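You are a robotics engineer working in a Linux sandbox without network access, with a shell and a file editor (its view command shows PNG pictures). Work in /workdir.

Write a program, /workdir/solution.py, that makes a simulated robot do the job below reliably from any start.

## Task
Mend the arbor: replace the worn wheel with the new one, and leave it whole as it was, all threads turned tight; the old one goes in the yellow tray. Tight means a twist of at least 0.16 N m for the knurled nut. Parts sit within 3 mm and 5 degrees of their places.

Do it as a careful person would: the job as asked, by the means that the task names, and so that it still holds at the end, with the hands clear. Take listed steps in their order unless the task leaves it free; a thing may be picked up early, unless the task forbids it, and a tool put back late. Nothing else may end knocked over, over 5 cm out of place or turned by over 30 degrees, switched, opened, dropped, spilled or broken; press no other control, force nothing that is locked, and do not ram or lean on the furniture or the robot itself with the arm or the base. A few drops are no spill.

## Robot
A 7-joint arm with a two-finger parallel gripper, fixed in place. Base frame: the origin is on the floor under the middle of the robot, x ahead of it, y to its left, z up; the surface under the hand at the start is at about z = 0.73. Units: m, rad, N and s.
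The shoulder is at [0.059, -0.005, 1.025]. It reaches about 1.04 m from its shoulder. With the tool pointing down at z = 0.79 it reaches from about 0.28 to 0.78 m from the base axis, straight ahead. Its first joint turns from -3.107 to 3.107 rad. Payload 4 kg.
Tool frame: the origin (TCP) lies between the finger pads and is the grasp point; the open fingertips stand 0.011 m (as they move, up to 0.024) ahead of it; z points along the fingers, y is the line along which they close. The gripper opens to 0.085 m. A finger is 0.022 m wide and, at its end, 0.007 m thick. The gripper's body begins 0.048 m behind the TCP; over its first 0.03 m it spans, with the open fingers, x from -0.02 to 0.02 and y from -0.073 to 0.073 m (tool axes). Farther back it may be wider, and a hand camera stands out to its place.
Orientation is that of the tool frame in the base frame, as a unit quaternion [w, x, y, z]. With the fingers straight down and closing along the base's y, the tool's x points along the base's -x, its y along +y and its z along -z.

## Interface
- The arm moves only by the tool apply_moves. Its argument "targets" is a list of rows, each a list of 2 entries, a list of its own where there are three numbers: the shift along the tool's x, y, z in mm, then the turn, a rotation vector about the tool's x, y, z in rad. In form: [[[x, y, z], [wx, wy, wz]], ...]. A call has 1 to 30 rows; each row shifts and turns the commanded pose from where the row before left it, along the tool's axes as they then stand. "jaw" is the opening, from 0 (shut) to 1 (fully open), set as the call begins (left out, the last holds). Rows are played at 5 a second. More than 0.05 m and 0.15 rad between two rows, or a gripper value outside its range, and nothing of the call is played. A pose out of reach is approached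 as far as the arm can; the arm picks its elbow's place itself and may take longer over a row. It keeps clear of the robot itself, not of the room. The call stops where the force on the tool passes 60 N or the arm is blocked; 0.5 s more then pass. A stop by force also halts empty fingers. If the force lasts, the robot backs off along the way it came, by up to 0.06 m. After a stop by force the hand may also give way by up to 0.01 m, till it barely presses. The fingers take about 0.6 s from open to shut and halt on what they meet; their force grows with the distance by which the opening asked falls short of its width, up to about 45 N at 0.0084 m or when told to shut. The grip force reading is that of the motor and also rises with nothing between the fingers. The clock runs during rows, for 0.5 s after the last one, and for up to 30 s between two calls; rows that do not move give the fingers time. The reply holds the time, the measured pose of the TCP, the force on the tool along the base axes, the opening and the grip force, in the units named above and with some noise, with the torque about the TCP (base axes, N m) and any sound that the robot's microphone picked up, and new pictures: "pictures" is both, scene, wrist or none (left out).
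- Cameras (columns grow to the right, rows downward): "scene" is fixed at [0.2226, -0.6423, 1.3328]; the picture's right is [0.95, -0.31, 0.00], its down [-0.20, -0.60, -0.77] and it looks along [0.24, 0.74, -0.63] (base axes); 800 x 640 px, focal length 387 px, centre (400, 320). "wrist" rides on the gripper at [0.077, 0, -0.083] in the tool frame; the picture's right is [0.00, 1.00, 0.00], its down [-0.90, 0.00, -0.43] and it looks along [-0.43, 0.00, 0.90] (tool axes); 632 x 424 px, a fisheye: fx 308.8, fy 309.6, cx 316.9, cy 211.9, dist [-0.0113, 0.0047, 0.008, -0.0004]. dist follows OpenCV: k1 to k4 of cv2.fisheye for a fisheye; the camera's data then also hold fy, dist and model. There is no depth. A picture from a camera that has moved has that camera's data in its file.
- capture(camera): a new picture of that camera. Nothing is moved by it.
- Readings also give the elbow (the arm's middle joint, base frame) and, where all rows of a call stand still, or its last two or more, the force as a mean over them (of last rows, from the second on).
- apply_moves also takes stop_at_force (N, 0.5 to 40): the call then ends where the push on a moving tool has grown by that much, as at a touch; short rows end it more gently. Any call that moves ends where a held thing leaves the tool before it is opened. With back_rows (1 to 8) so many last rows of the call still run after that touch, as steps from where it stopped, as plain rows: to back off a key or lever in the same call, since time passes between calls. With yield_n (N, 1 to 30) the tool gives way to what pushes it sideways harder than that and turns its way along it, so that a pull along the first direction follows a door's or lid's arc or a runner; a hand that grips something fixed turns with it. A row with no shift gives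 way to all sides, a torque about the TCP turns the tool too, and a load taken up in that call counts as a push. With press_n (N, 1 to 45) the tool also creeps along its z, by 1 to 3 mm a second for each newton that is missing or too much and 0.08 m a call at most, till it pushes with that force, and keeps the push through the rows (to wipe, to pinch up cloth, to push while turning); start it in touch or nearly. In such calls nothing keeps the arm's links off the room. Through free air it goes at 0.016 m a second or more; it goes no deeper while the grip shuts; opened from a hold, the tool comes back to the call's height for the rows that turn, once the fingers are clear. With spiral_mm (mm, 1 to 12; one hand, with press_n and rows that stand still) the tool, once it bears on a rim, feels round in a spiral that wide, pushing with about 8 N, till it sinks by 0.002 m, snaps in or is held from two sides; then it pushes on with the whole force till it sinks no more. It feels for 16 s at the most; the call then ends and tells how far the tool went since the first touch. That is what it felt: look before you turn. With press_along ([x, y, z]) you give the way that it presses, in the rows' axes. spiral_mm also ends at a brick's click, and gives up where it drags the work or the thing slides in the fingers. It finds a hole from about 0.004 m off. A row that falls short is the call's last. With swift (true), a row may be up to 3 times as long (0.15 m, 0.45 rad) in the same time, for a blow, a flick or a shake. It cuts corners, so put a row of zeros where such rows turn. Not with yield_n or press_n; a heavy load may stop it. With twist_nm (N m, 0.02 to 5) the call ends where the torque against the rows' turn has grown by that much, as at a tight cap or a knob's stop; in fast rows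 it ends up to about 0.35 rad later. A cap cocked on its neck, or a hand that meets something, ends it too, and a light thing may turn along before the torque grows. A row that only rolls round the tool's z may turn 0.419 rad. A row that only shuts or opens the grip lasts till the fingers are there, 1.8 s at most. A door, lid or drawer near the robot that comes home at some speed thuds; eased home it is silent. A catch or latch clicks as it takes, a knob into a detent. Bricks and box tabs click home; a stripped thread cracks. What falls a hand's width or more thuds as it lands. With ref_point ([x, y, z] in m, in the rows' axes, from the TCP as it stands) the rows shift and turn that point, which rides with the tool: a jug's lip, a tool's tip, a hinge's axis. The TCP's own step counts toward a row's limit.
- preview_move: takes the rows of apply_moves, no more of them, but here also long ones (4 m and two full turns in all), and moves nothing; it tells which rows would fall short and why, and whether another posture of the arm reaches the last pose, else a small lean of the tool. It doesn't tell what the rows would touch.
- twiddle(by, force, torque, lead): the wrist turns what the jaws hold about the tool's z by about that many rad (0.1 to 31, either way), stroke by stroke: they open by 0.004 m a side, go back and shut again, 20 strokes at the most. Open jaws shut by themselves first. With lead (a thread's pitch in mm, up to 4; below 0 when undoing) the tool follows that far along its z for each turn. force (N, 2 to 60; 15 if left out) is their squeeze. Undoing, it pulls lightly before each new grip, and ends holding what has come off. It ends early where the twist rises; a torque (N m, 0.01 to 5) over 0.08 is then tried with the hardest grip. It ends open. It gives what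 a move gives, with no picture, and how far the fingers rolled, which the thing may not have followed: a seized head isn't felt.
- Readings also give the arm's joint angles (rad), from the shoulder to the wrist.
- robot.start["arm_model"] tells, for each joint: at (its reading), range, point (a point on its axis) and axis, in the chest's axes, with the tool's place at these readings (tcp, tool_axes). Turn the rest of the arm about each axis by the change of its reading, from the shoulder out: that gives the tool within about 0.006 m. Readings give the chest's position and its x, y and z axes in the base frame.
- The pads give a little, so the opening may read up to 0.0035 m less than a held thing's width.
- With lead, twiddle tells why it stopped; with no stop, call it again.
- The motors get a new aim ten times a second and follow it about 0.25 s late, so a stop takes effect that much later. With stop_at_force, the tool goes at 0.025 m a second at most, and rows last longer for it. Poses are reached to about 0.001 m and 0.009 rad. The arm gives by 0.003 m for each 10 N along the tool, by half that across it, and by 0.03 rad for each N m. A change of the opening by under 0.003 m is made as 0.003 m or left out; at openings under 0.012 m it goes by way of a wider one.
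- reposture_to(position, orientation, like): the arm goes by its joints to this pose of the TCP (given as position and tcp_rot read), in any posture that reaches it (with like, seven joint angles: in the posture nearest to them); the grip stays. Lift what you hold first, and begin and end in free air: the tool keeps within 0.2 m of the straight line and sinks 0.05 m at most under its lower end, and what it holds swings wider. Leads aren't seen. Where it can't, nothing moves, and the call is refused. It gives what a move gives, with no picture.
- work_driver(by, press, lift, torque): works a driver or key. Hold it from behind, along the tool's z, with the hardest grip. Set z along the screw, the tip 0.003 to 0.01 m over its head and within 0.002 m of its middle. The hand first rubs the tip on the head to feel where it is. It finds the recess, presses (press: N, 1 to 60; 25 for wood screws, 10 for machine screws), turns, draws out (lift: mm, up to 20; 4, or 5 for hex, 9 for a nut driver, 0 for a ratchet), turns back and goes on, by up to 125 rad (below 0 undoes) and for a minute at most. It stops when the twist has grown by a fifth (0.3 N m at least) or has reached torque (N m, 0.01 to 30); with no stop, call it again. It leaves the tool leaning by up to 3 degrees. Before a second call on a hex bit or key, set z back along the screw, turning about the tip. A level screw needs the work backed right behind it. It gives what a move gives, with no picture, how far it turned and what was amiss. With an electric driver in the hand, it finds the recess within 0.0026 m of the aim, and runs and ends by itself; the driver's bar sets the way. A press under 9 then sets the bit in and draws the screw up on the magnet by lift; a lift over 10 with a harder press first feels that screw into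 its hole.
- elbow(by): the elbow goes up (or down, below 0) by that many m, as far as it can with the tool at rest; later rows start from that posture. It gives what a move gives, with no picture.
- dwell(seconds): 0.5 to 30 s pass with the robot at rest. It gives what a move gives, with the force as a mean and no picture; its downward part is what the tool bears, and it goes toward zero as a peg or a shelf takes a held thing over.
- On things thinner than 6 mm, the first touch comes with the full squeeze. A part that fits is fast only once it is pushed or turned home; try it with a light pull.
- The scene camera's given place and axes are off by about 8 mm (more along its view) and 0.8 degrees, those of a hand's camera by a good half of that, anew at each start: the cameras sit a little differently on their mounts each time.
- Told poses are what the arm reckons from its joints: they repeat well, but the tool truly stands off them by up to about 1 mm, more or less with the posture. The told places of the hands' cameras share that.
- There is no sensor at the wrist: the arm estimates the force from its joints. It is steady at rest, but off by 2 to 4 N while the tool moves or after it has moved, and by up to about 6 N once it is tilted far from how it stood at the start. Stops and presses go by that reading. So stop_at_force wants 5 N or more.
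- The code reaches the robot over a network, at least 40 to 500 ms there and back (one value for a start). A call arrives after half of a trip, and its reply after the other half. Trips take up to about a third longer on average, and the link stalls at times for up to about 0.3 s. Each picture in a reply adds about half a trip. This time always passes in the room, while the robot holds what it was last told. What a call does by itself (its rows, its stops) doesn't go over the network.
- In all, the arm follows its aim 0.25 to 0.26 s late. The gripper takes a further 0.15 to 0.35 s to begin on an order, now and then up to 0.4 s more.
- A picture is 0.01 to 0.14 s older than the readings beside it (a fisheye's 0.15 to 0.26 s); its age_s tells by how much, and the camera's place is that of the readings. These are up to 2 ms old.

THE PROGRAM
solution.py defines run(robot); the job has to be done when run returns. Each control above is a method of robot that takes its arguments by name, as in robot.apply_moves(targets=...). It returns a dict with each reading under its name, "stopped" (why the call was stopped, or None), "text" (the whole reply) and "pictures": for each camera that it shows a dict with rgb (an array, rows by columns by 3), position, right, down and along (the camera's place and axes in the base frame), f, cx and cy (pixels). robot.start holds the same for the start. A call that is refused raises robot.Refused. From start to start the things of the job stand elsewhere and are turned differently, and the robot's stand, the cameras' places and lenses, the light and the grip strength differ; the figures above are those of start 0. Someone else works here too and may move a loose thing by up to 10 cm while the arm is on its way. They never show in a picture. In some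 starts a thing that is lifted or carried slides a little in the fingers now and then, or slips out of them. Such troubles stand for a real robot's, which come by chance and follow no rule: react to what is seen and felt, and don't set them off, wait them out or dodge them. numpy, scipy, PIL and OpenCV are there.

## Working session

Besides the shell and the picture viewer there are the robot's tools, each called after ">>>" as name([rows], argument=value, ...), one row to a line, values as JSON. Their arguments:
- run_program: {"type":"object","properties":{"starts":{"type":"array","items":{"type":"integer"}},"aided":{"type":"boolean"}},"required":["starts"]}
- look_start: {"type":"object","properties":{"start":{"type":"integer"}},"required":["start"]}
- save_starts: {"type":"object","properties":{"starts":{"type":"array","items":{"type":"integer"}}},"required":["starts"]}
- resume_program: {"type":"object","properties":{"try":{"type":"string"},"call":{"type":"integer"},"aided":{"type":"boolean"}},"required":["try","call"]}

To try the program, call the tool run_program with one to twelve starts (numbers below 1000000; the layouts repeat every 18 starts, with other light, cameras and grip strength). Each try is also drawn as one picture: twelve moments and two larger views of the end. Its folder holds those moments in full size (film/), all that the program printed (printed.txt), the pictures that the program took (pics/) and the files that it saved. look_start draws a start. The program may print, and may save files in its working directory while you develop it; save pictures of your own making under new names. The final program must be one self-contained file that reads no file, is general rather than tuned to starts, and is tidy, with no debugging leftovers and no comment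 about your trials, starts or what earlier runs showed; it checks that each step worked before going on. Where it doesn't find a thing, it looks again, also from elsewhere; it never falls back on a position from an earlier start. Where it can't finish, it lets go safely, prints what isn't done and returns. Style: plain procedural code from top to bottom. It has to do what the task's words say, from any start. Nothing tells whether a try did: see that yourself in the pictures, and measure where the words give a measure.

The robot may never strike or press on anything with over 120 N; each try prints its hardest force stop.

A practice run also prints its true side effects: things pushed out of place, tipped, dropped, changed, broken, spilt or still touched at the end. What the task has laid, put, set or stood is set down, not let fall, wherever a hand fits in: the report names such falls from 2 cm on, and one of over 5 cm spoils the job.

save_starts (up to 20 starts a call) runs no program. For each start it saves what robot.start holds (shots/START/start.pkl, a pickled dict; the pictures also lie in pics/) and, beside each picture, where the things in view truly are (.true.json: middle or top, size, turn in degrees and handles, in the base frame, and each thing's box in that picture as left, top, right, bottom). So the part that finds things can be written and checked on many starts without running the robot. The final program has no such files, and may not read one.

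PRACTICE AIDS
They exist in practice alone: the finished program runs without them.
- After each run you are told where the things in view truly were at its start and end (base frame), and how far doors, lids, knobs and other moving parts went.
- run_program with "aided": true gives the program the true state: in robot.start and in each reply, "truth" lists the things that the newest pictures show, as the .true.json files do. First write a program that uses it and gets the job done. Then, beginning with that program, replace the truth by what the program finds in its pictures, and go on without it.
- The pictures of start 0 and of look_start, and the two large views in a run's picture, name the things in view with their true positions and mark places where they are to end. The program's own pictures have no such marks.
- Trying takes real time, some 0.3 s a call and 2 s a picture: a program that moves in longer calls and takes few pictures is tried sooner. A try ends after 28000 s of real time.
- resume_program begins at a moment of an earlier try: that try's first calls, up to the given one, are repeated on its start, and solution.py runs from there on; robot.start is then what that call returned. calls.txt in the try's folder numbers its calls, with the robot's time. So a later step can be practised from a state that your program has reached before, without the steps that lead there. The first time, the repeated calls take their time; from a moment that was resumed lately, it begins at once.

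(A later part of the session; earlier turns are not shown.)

View /tmp/m_wrist0.png

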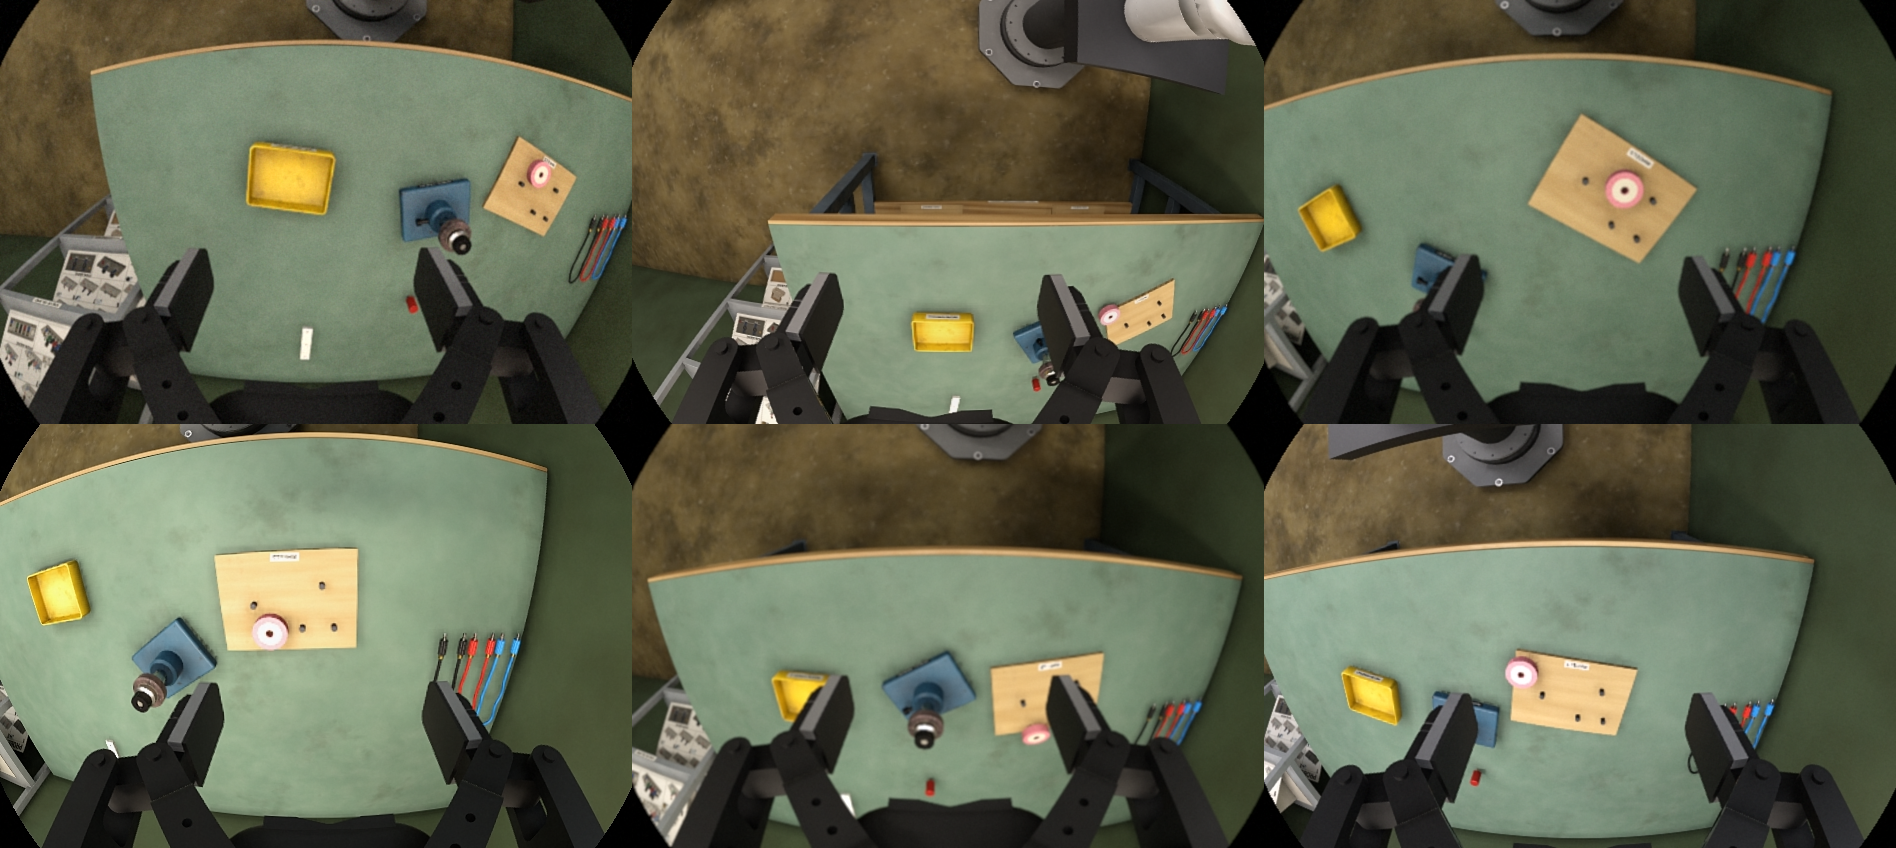

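View /tmp/m_scene0.png

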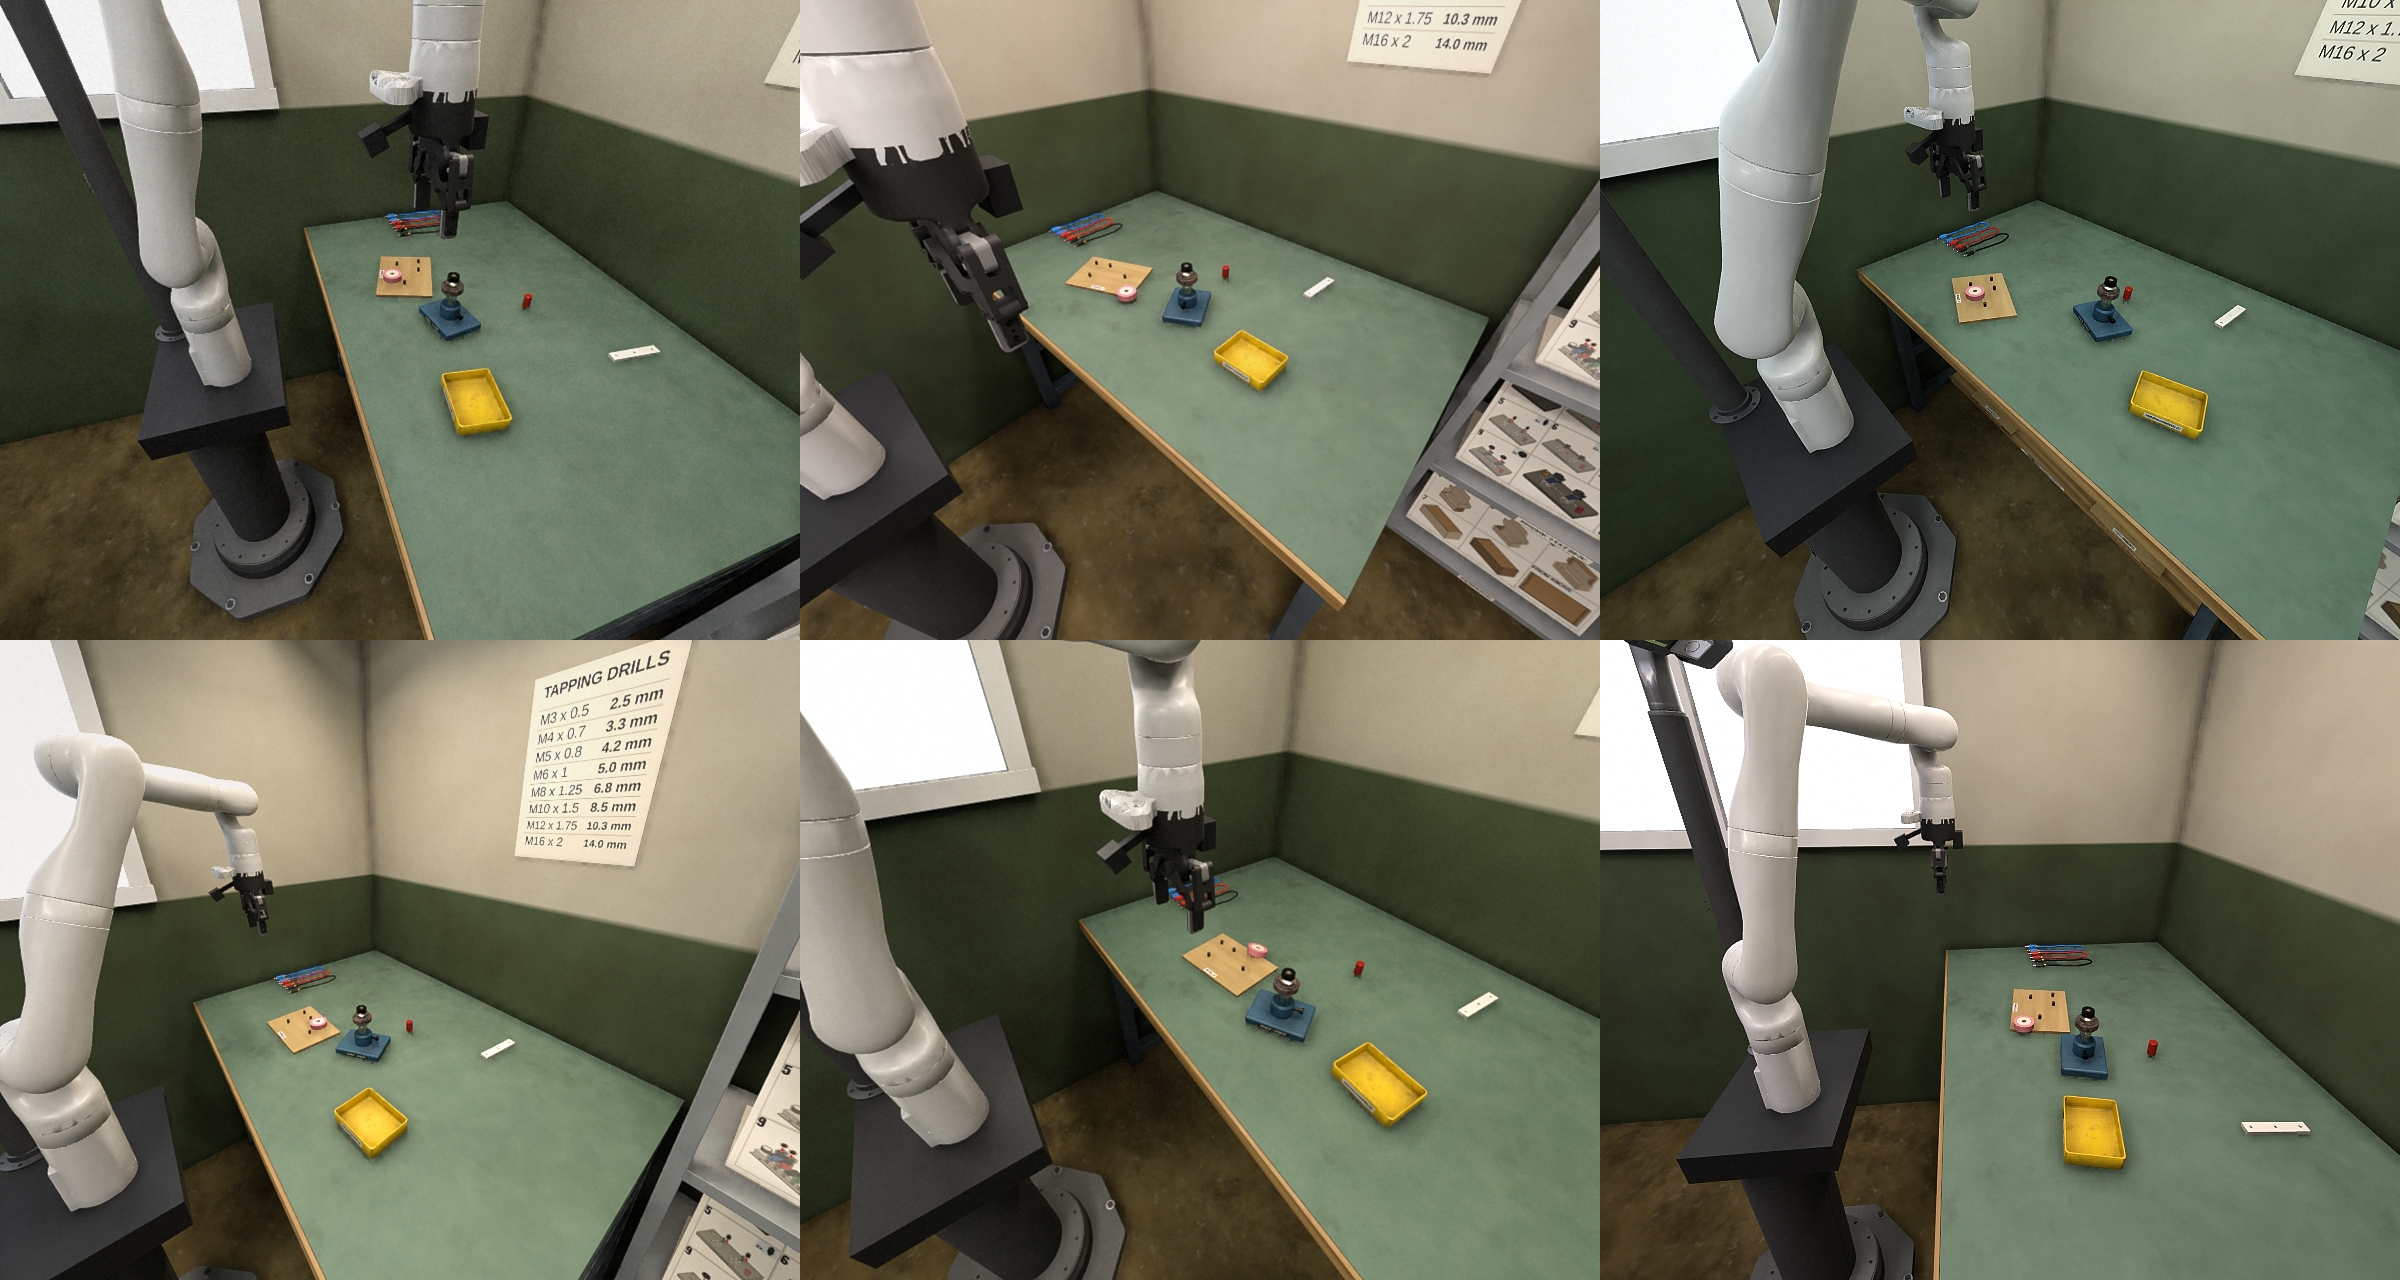

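View /tmp/m_wrist1.png

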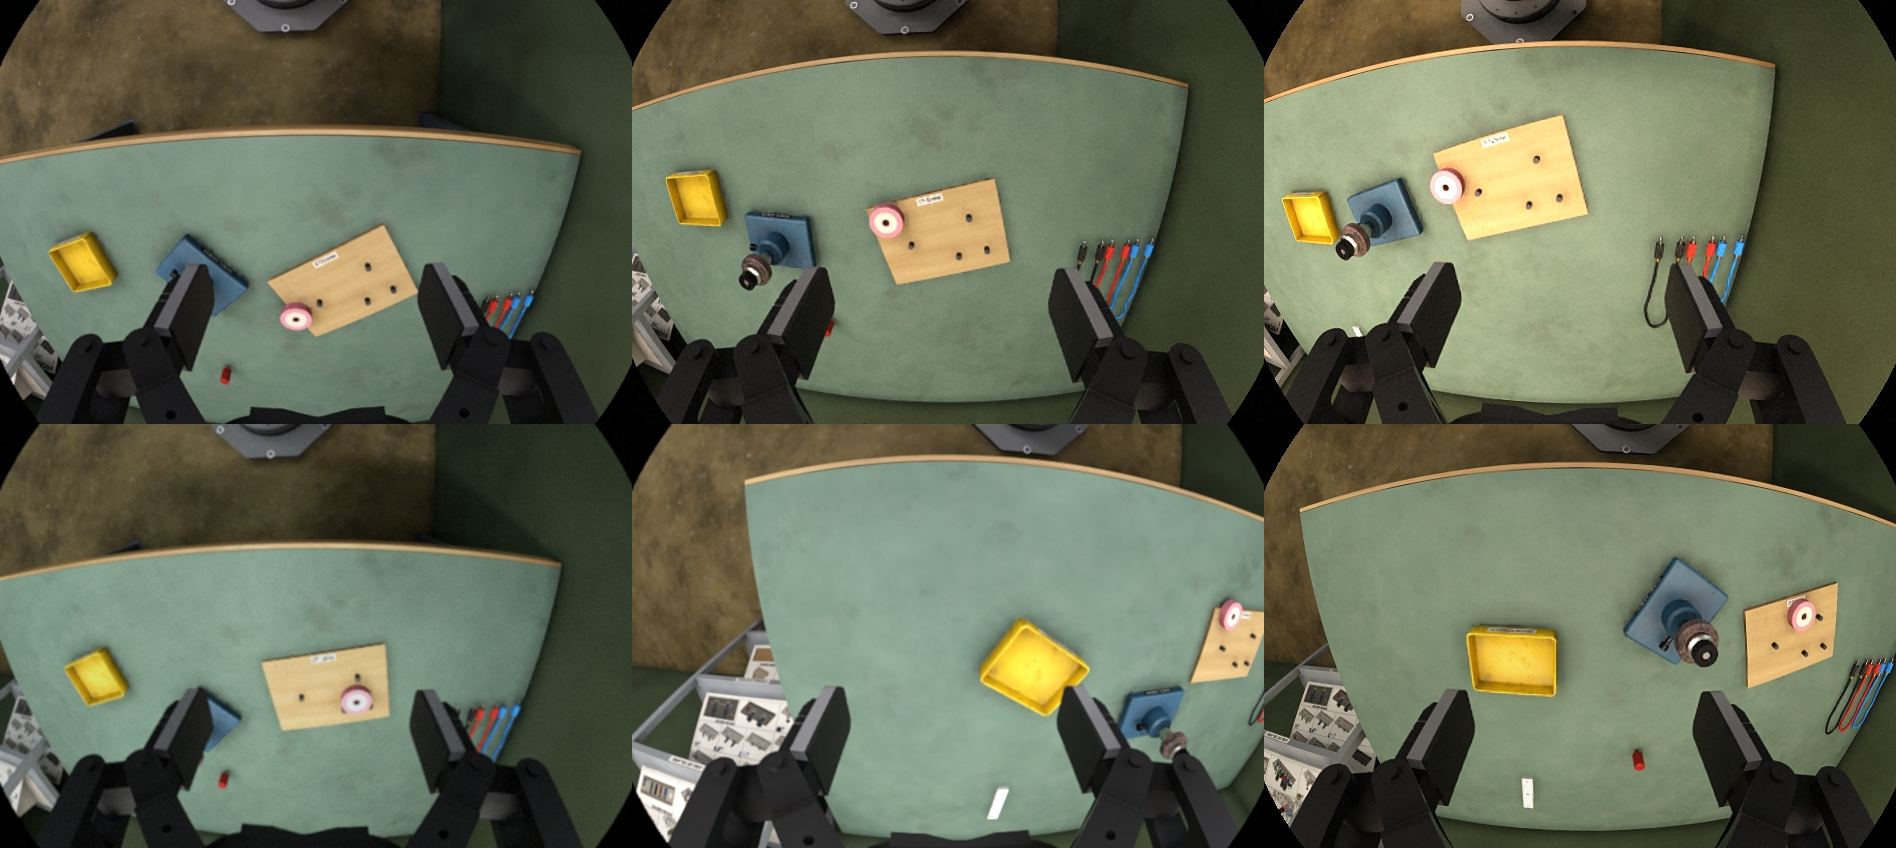

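View /tmp/m_wrist2.png

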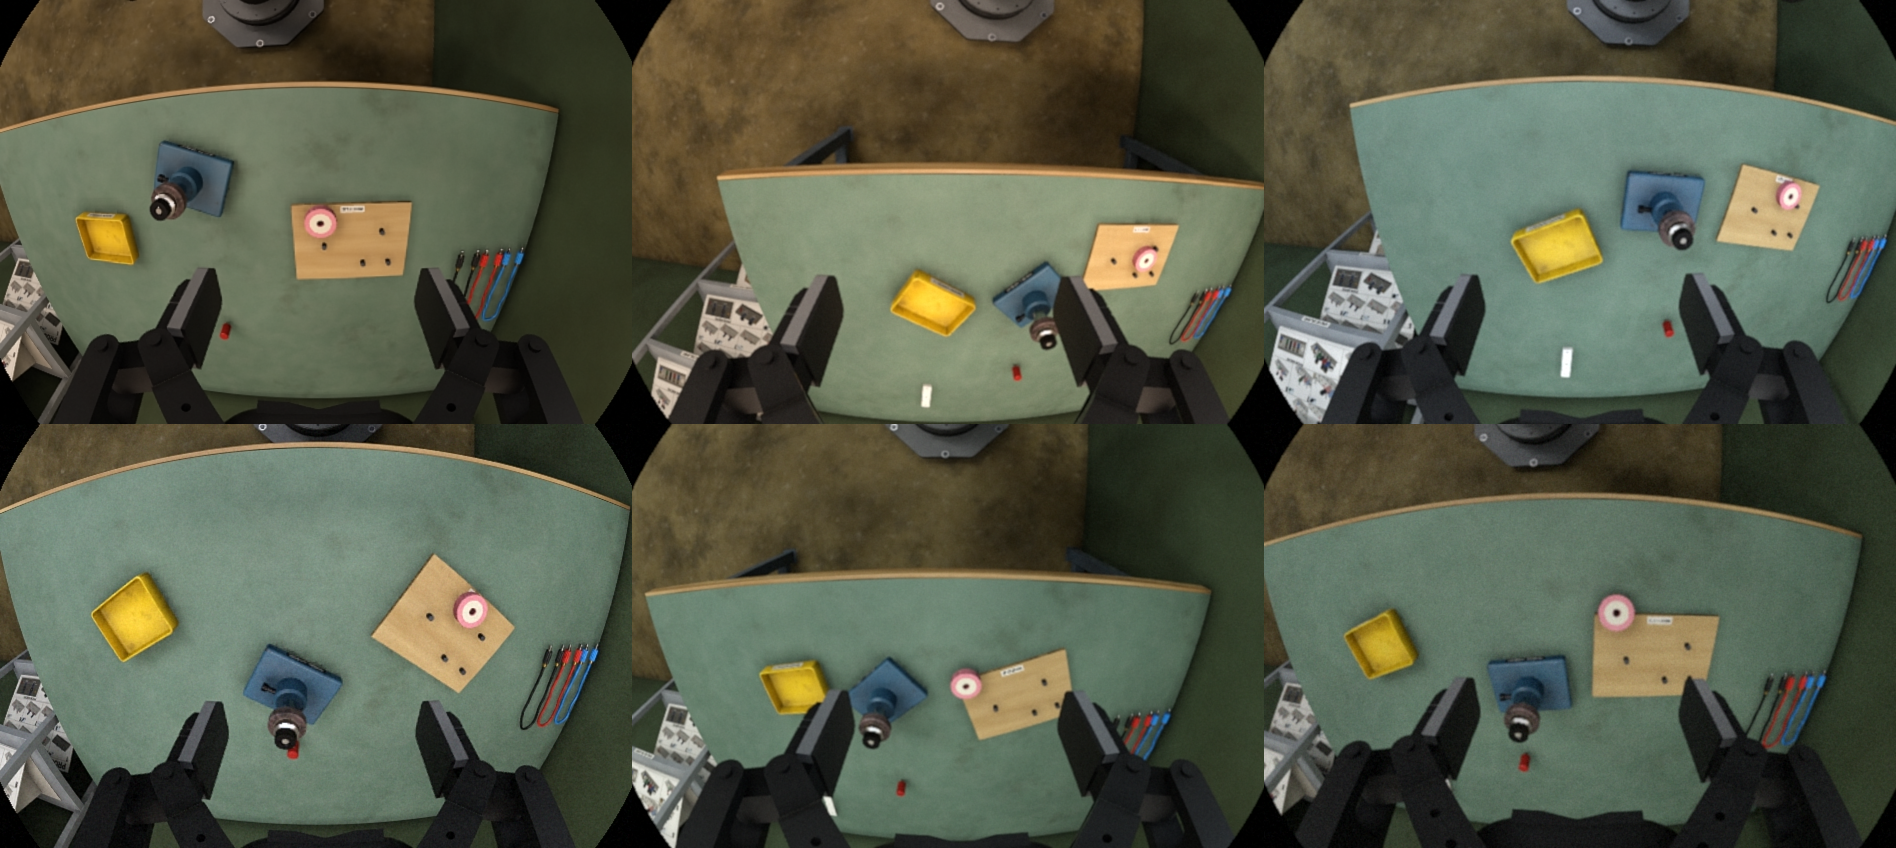

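```bash
cd /workdir; for s in 4 17 1; do python3 -c "
import json
for x in json.load(open('shots/$s/pics/000_wrist.true.json'))['things']:
    if x['name']=='new wheel': print(x)
"; done
```

```text
{'name': 'new wheel', 'centre': [0.778, 0.06, 0.746], 'size': [0.052, 0.052, 0.016], 'yaw': -127.0, 'tilt': 18, 'foot_top_z': [0.726, 0.765], 'box': [389, 300, 419, 321]}
{'name': 'new wheel', 'centre': [0.515, 0.216, 0.746], 'size': [0.052, 0.052, 0.016], 'yaw': 37.0, 'tilt': 18, 'foot_top_z': [0.727, 0.765], 'box': [335, 171, 370, 208]}
{'name': 'new wheel', 'centre': [0.68, 0.043, 0.747], 'size': [0.052, 0.052, 0.016], 'yaw': 128.0, 'tilt': 0, 'foot_top_z': [0.739, 0.755], 'box': [465, 304, 489, 326]}
```

```bash
cd /workdir; mkdir -p dev; cat > dev/base.py <<'EOF'
import numpy as np, pickle
from scipy.spatial.transform import Rotation as Rot

DOWN = np.diag([-1.0, 1.0, -1.0])
def rot_of(r):
    w, x, y, z = r["tcp_rot"]
    return Rot.from_quat([x, y, z, w]).as_matrix()
def down(yaw, lean=0.0):
    return Rot.from_euler("z", yaw).as_matrix() @ DOWN @ Rot.from_euler("y", lean).as_matrix()
class S: pass
def rows_to(p0, R0, p1, R1, step=0.04, turn=0.14):
    rv = Rot.from_matrix(R0.T @ R1).as_rotvec()
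    n = int(max(1, np.ceil(np.linalg.norm(p1 - p0) / step), np.ceil(np.linalg.norm(rv) / turn)))
    rows = []
    for i in range(n):
        Ri = R0 @ Rot.from_rotvec(rv * i / n).as_matrix()
        rows.append([(Ri.T @ (p1 - p0) / n * 1000).tolist(), (rv / n).tolist()])
    return rows
STILL = [[0, 0, 0], [0, 0, 0]]
def short(r):
    return " | ".join(l for l in r["text"].split("\n") if not l.startswith(("chest", "elbow")))
def go(robot, p, R, step=0.04, still=1, **kw):
    rows = rows_to(np.array(S.r["position"]), rot_of(S.r), np.array(p, float), R, step) + [STILL] * still
    while len(rows) > 30:
        robot.apply_moves(targets=rows[:30]); rows = rows[30:]
    S.r = robot.apply_moves(targets=rows, **kw)
    print("GO", np.round(p, 4), "err", np.round((np.array(S.r["position"]) - p) * 1000, 1), np.round(Rot.from_matrix(R.T @ rot_of(S.r)).as_rotvec(), 3), short(S.r))
    return S.r
def truth(r, name):
    return [t for t in r["truth"] if t["name"] == name]
EOF
cat dev/base.py > solution.py; cat >> solution.py <<'EOF'
def run(robot):
    S.r = robot.start
    print(robot.start["truth"])
    T = robot.start["truth"]
    if isinstance(T, dict): T = T["things"]
    nut = np.array([t for t in T if t["name"] == "knurled nut"][0]["centre"])
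    wh = np.array([t for t in T if t["name"] == "new wheel"][0]["centre"])
    go(robot, nut + [0, 0, 0.15], down(0), pictures="both")
    go(robot, nut + [0.05, 0, 0.04], down(0), pictures="wrist")
    go(robot, nut + [0, 0, 0.03], down(0), pictures="wrist")
    go(robot, nut + [0, 0, 0.03], down(1.57), pictures="wrist")
    go(robot, nut + [0, 0, 0.03], down(-1.57), pictures="wrist")
    go(robot, nut + [0, 0, 0.05], down(0), pictures="wrist")
    go(robot, nut + [-0.06, 0, 0.03], down(0, -0.5), pictures="both")
    go(robot, nut + [-0.05, 0, -0.01], down(0, -0.5), pictures="both")
    go(robot, nut + [-0.06, 0, 0.1], down(0), pictures="wrist")
    go(robot, wh + [0, 0, 0.2], down(0), pictures="wrist")
    go(robot, wh + [0.02, 0, 0.06], down(0), pictures="wrist")
    print(S.r.keys())
    r = robot.capture(camera="wrist")
    print(r.keys(), r["text"])
EOF
```

```text
(no output)
```

>>> run_program(starts=[0], aided=true)

```text
start 0: the program ran to its end; ended at 32 s after 12 calls; force stops 0; side effects: none; picture: runs/002_start0/film.png
truly, at the start (base frame, m): arbor middle [0.569, 0.021, 0.796], turned -80.0 degrees; new wheel middle [0.49, 0.233, 0.747], turned -4.0 degrees; arbor flange middle [0.569, 0.021, 0.844], turned -80.0 degrees; knurled nut middle [0.569, 0.021, 0.857], turned -80.0 degrees; worn wheel middle [0.569, 0.021, 0.83], turned -80.0 degrees; tray top [0.51, -0.231, 0.734], turned -98.0 degrees; yellow tray middle [0.51, -0.231, 0.745], turned -98.0 degrees
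truly, at the end (base frame, m): arbor middle [0.569, 0.021, 0.796], turned -80.0 degrees; arbor flange middle [0.569, 0.021, 0.816], turned -80.0 degrees; new wheel middle [0.49, 0.233, 0.747], turned -4.0 degrees; arbor flange middle [0.569, 0.021, 0.844], turned -80.0 degrees; knurled nut middle [0.569, 0.021, 0.857], turned -80.0 degrees; worn wheel middle [0.569, 0.021, 0.83], turned -80.0 degrees; tray top [0.51, -0.231, 0.734], turned -98.0 degrees; wheel board middle [0.53, 0.241, 0.74], turned -110.0 degrees; black plug middle [0.605, 0.479, 0.737], turned 90.0 degrees; black plug middle [0.605, 0.515, 0.737], turned 90.0 degrees; red plug middle [0.605, 0.536, 0.737], turned 90.0 degrees; black hose middle [0.711, 0.497, 0.734]; end stop middle [0.775, 0.005, 0.752], turned -103.0 degrees; red plug middle [0.605, 0.572, 0.737], turned 90.0 degrees; blue plug middle [0.605, 0.593, 0.737], turned 90.0 degrees; red hose middle [0.711, 0.555, 0.734]
contact_force: [1.6, 0.1, -2.7] | wrist_torque: [0.04, 0.19, 0.11] | width: 0.0852 | gripper_force: 0.1 | joint angles: [-0.531, 0.874, -1.108, 1.475, 0.796, 1.283, 2.482] | joints allow a turn about the tool's z of: [6.283, -0.698]
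GO [0.509 0.021 0.887] err [-0.5  0.3  0.7] [ 0.003  0.007 -0.003] time_s: 22.0 | position: [0.5085, 0.0213, 0.8877] | tcp_rot: [0.244, -0.001, 0.97, -0.002] | contact_force: [2.6, 2.1, 0.1] | wrist_torque: [0.02, 0.14, 0.0] | width: 0.0852 | gripper_force: 0.0 | joint angles: [-0.684, 0.541, -1.025, 2.224, 1.471, 0.531, 1.686] | joints allow a turn about the tool's z of: [6.283, -1.396]
GO [0.519 0.021 0.847] err [1.1 0.5 0.1] [-0.002 -0.001  0.   ] time_s: 23.9 | position: [0.5201, 0.0215, 0.8471] | tcp_rot: [0.248, 0.0, 0.969, 0.001] | contact_force: [0.9, 1.0, -0.5] | wrist_torque: [-0.16, -0.17, 0.14] | width: 0.0852 | gripper_force: 0.0 | joint angles: [-0.599, 0.658, -0.929, 2.244, 1.761, 0.555, 1.431] | joints allow a turn about the tool's z of: [4.538, -2.967]
GO [0.509 0.021 0.957] err [-1.   0.1  0. ] [ 0.002 -0.006  0.004] time_s: 26.7 | position: [0.508, 0.0211, 0.957] | tcp_rot: [0.003, 0.002, 1.0, -0.001] | contact_force: [-0.6, 0.4, -1.1] | wrist_torque: [0.05, -0.13, 0.12] | width: 0.0852 | gripper_force: 0.0 | joint angles: [-0.634, 0.695, -1.166, 1.611, 0.665, 1.281, 2.492] | joints allow a turn about the tool's z of: [6.283, -1.047]
GO [0.49  0.233 0.947] err [-0.5 -0.2  0.3] [ 0.     0.006 -0.002] time_s: 29.3 | position: [0.4895, 0.2328, 0.9473] | tcp_rot: [-0.003, -0.001, 1.0, 0.0] | contact_force: [-2.2, -0.8, -0.2] | wrist_torque: [0.27, -0.35, 0.31] | width: 0.0852 | gripper_force: 0.1 | joint angles: [-0.08, 0.747, -1.052, 1.478, 0.654, 1.302, 2.112] | joints allow a turn about the tool's z of: [6.283, -1.222]
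GO [0.51  0.233 0.807] err [-0.3  0.  -0.1] [-0.004 -0.002 -0.002] time_s: 31.4 | position: [0.5097, 0.233, 0.8069] | tcp_rot: [0.001, -0.001, 1.0, 0.002] | contact_force: [0.6, -0.2, -0.5] | wrist_torque: [0.16, -0.03, 0.03] | width: 0.0852 | gripper_force: 0.1 | joint angles: [-0.028, 0.951, -0.911, 1.593, 0.845, 1.03, 2.005] | joints allow a turn about the tool's z of: [6.283, -1.222]
dict_keys(['stopped', 'text', 'time_s', 'position', 'tcp_rot', 'contact_force', 'wrist_torque', 'width', 'gripper_force', 'joint angles', 'elbow', "joints allow a turn about the tool's z of", 'chest position', 'chest axes', 'truth', 'pictures'])
dict_keys(['stopped', 'text', 'taken', 'truth', 'pictures']) taken
```

```bash
cd /workdir; ls -R runs/002_start0; cat runs/002_start0/printed.txt | cut -c1-420; cat runs/002_start0/calls.txt | cut -c1-200
```

```text
runs/002_start0:
calls.txt
film
film.png
pics
printed.txt
solution.py

runs/002_start0/film:
00_0s.png
01_3s.png
02_3s.png
03_10s.png
04_16s.png
05_16s.png
06_22s.png
07_22s.png
08_24s.png
09_29s.png
10_29s.png
11_32s.png

runs/002_start0/pics:
000_scene.json
000_scene.png
000_wrist.json
000_wrist.png
001_scene.json
001_scene.png
001_wrist.json
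001_wrist.png
002_wrist.json
002_wrist.png
003_wrist.json
003_wrist.png
004_wrist.json
004_wrist.png
006_wrist.json
006_wrist.png
008_wrist.json
008_wrist.png
009_scene.json
009_scene.png
009_wrist.json
009_wrist.png
010_scene.json
010_scene.png
010_wrist.json
010_wrist.png
011_wrist.json
011_wrist.png
012_wrist.json
012_wrist.png
014_wrist.json
014_wrist.png
015_wrist.json
015_wrist.png
[{'name': 'arbor', 'centre': [0.569, 0.021, 0.796], 'size': [0.13, 0.1, 0.133], 'yaw': -80.0, 'tilt': 0, 'foot_top_z': [0.73, 0.863]}, {'name': 'new wheel', 'centre': [0.49, 0.233, 0.747], 'size': [0.052, 0.052, 0.016], 'yaw': -4.0, 'tilt': 0, 'foot_top_z': [0.739, 0.755]}, {'name': 'arbor flange', 'centre': [0.569, 0.021, 0.844], 'size': [0.034, 0.034, 0.012], 'yaw': -80.0, 'tilt': 0, 'foot_top_z': [0.838, 0.85]}, {
GO [0.569 0.021 1.007] err [-0.2  0.4 -0.2] [0. 0. 0.] time_s: 2.5 | position: [0.5688, 0.0214, 1.0068] | tcp_rot: [0.0, 0.0, 1.0, 0.0] | contact_force: [-1.0, -1.5, -0.9] | wrist_torque: [0.19, -0.34, 0.2] | width: 0.0852 | gripper_force: 0.1 | joint angles: [0.211, 0.511, 0.29, 1.316, -0.145, 1.335, -3.065] | joints allow a turn about the tool's z of: [0.0, -6.283]
GO [0.619 0.021 0.897] err [ 0.1 -1.3  0.2] [0. 0. 0.] time_s: 4.8 | position: [0.6191, 0.0197, 0.8972] | tcp_rot: [0.0, 0.0, 1.0, 0.0] | contact_force: [-0.4, -0.1, 0.1] | wrist_torque: [0.09, -0.24, 0.03] | width: 0.0852 | gripper_force: 0.0 | joint angles: [0.253, 0.733, 0.41, 1.314, -0.297, 1.155, -2.958] | joints allow a turn about the tool's z of: [0.524, -6.283]
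GO [0.569 0.021 0.887] err [-0.1  0.2  0.3] [ 0.    -0.002  0.   ] time_s: 6.5 | position: [0.5689, 0.0212, 0.8873] | tcp_rot: [0.001, 0.0, 1.0, 0.0] | contact_force: [0.2, -0.4, -1.5] | wrist_torque: [0.18, 0.09, 0.13] | width: 0.0852 | gripper_force: 0.1 | joint angles: [0.332, 0.649, 0.482, 1.536, -0.332, 1.037, -2.906] | joints allow a turn about the tool's z of: [0.698, -6.283]
GO [0.569 0.021 0.887] err [1.1 0.6 0.8] [-0.003  0.003 -0.004] time_s: 10.1 | position: [0.5701, 0.0216, 0.8878] | tcp_rot: [0.002, 0.708, -0.706, 0.0] | contact_force: [-0.8, -0.2, -1.1] | wrist_torque: [0.09, -0.04, 0.16] | width: 0.0852 | gripper_force: 0.1 | joint angles: [0.099, 0.625, 0.096, 1.515, -0.061, 1.009, -1.557] | joints allow a turn about the tool's z of: [2.269, -5.411]
GO [0.569 0.021 0.887] err [-0.8 -0.7  0.6] [-0.001  0.001  0.004] time_s: 16.0 | position: [0.5682, 0.0203, 0.8876] | tcp_rot: [0.0, 0.708, 0.706, 0.001] | contact_force: [-0.7, -0.8, -0.6] | wrist_torque: [0.09, -0.2, 0.18] | width: 0.0852 | gripper_force: 0.0 | joint angles: [-0.377, 0.74, -0.723, 1.508, 0.527, 1.093, 1.107] | joints allow a turn about the tool's z of: [5.411, -2.269]
GO [0.569 0.021 0.907] err [-0.1  0.  -0.9] [-0.004 -0.004  0.002] time_s: 19.7 | position: [0.5689, 0.021, 0.9061] | tcp_rot: [0.002, 0.001, 1.0, 0.002] | contact_force: [1.6, 0.1, -2.7] | wrist_torque: [0.04, 0.19, 0.11] | width: 0.0852 | gripper_force: 0.1 | joint angles: [-0.531, 0.874, -1.108, 1.475, 0.796, 1.283, 2.482] | joints allow a turn about the tool's z of: [6.283, -0.698]
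GO [0.509 0.021 0.887] err [-0.5  0.3  0.7] [ 0.003  0.007 -0.003] time_s: 22.0 | position: [0.5085, 0.0213, 0.8877] | tcp_rot: [0.244, -0.001, 0.97, -0.002] | contact_force: [2.6, 2.1, 0.1] | wrist_torque: [0.02, 0.14, 0.0] | width: 0.0852 | gripper_force: 0.0 | joint angles: [-0.684, 0.541, -1.025, 2.224, 1.471, 0.531, 1.686] | joints allow a turn about the tool's z of: [6.283, -1.396]
GO [0.519 0.021 0.847] err [1.1 0.5 0.1] [-0.002 -0.001  0.   ] time_s: 23.9 | position: [0.5201, 0.0215, 0.8471] | tcp_rot: [0.248, 0.0, 0.969, 0.001] | contact_force: [0.9, 1.0, -0.5] | wrist_torque: [-0.16, -0.17, 0.14] | width: 0.0852 | gripper_force: 0.0 | joint angles: [-0.599, 0.658, -0.929, 2.244, 1.761, 0.555, 1.431] | joints allow a turn about the tool's z of: [4.538, -2.967]
GO [0.509 0.021 0.957] err [-1.   0.1  0. ] [ 0.002 -0.006  0.004] time_s: 26.7 | position: [0.508, 0.0211, 0.957] | tcp_rot: [0.003, 0.002, 1.0, -0.001] | contact_force: [-0.6, 0.4, -1.1] | wrist_torque: [0.05, -0.13, 0.12] | width: 0.0852 | gripper_force: 0.0 | joint angles: [-0.634, 0.695, -1.166, 1.611, 0.665, 1.281, 2.492] | joints allow a turn about the tool's z of: [6.283, -1.047]
GO [0.49  0.233 0.947] err [-0.5 -0.2  0.3] [ 0.     0.006 -0.002] time_s: 29.3 | position: [0.4895, 0.2328, 0.9473] | tcp_rot: [-0.003, -0.001, 1.0, 0.0] | contact_force: [-2.2, -0.8, -0.2] | wrist_torque: [0.27, -0.35, 0.31] | width: 0.0852 | gripper_force: 0.1 | joint angles: [-0.08, 0.747, -1.052, 1.478, 0.654, 1.302, 2.112] | joints allow a turn about the tool's z of: [6.283, -1.222]
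GO [0.51  0.233 0.807] err [-0.3  0.  -0.1] [-0.004 -0.002 -0.002] time_s: 31.4 | position: [0.5097, 0.233, 0.8069] | tcp_rot: [0.001, -0.001, 1.0, 0.002] | contact_force: [0.6, -0.2, -0.5] | wrist_torque: [0.16, -0.03, 0.03] | width: 0.0852 | gripper_force: 0.1 | joint angles: [-0.028, 0.951, -0.911, 1.593, 0.845, 1.03, 2.005] | joints allow a turn about the tool's z of: [6.283, -1.222]
dict_keys(['stopped', 'text', 'time_s', 'position', 'tcp_rot', 'contact_force', 'wrist_torque', 'width', 'gripper_force', 'joint angles', 'elbow', "joints allow a turn about the tool's z of", 'chest position', 'chest axes', 'truth', 'pictures'])
dict_keys(['stopped', 'text', 'taken', 'truth', 'pictures']) taken
1 2.5 s apply_moves
2 4.8 s apply_moves
3 6.5 s apply_moves
4 10.1 s apply_moves
5 16.0 s apply_moves
6 19.7 s apply_moves
7 22.0 s apply_moves
8 23.9 s apply_moves
9 26.7 s apply_moves
10 29.3 s apply_moves
11 31.4 s apply_moves
12 32.0 s capture
```

View /workdir/runs/002_start0/film.png

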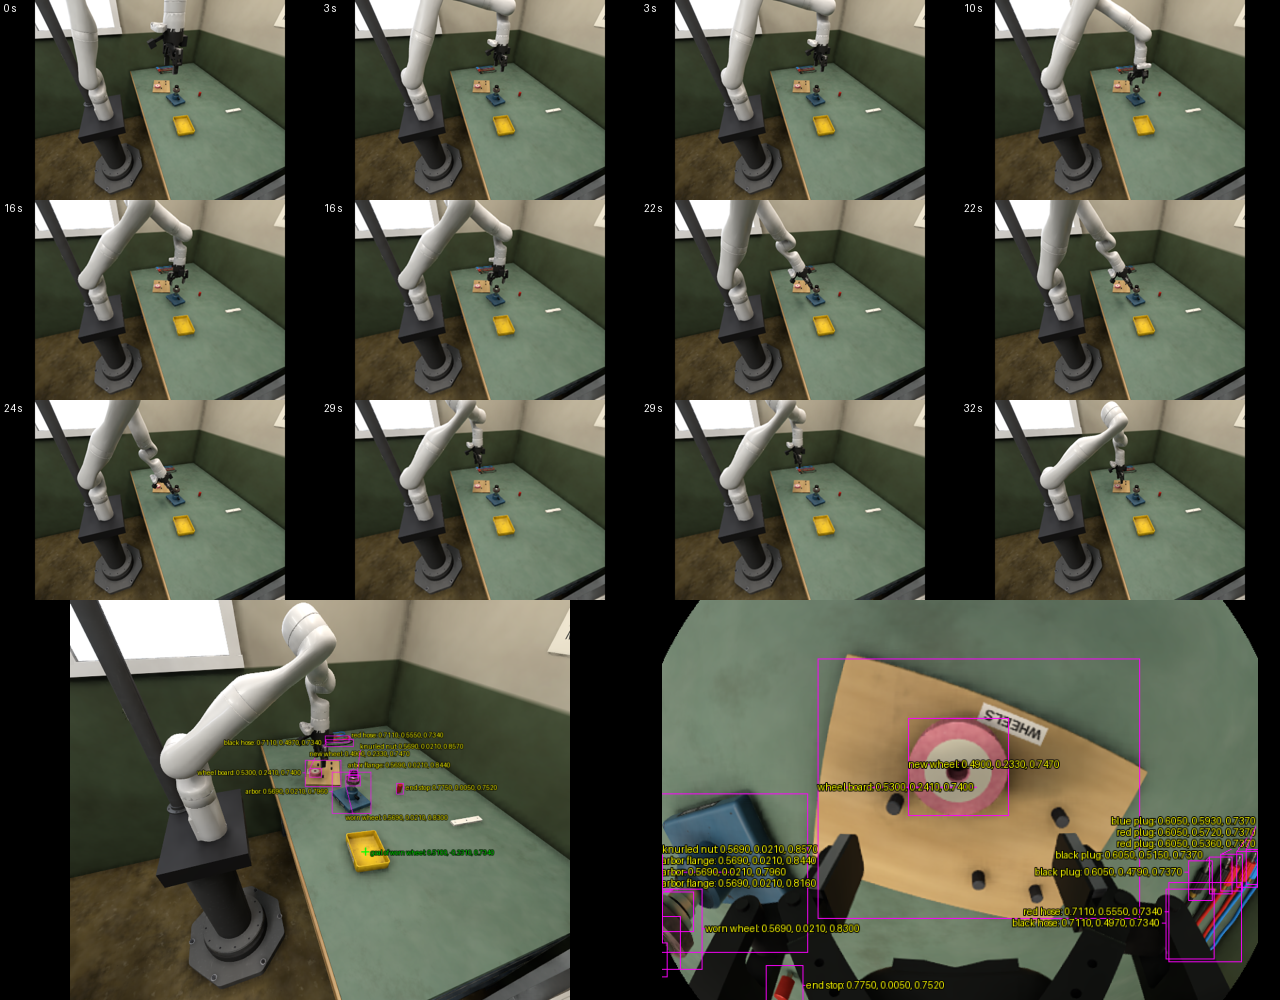

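```bash
cd /workdir; cat > dev/mont.py <<'EOF'
import sys
from PIL import Image, ImageDraw
out=sys.argv[1]; cols=int(sys.argv[2]); sc=float(sys.argv[3]); fs=sys.argv[4:]
crop=None
if fs[0].startswith('crop='):
    crop=tuple(map(int,fs[0][5:].split(','))); fs=fs[1:]
ims=[Image.open(f).convert('RGB') for f in fs]
if crop: ims=[i.crop(crop) for i in ims]
ims=[i.resize((int(i.width*sc),int(i.height*sc)),Image.BICUBIC) for i in ims]
W=max(i.width for i in ims);H=max(i.height for i in ims)
m=Image.new('RGB',(W*cols,H*((len(ims)+cols-1)//cols)))
for k,i in enumerate(ims):
    ImageDraw.Draw(i).text((3,3),fs[k].replace('runs/','').replace('pics/','')[-28:],fill=(255,255,0))
    m.paste(i,((k%cols)*W,(k//cols)*H))
m.save(out)
EOF
cd runs/002_start0/pics; python3 /workdir/dev/mont.py /tmp/a.png 3 1 001_wrist.png 002_wrist.png 003_wrist.png 004_wrist.png 006_wrist.png 008_wrist.png 009_wrist.png 010_wrist.png 011_wrist.png;  python3 /workdir/dev/mont.py /tmp/b.png 2 3 crop=200,130,440,400 002_wrist.png 003_wrist.png 009_wrist.png 010_wrist.png
```

```text
(no output)
```

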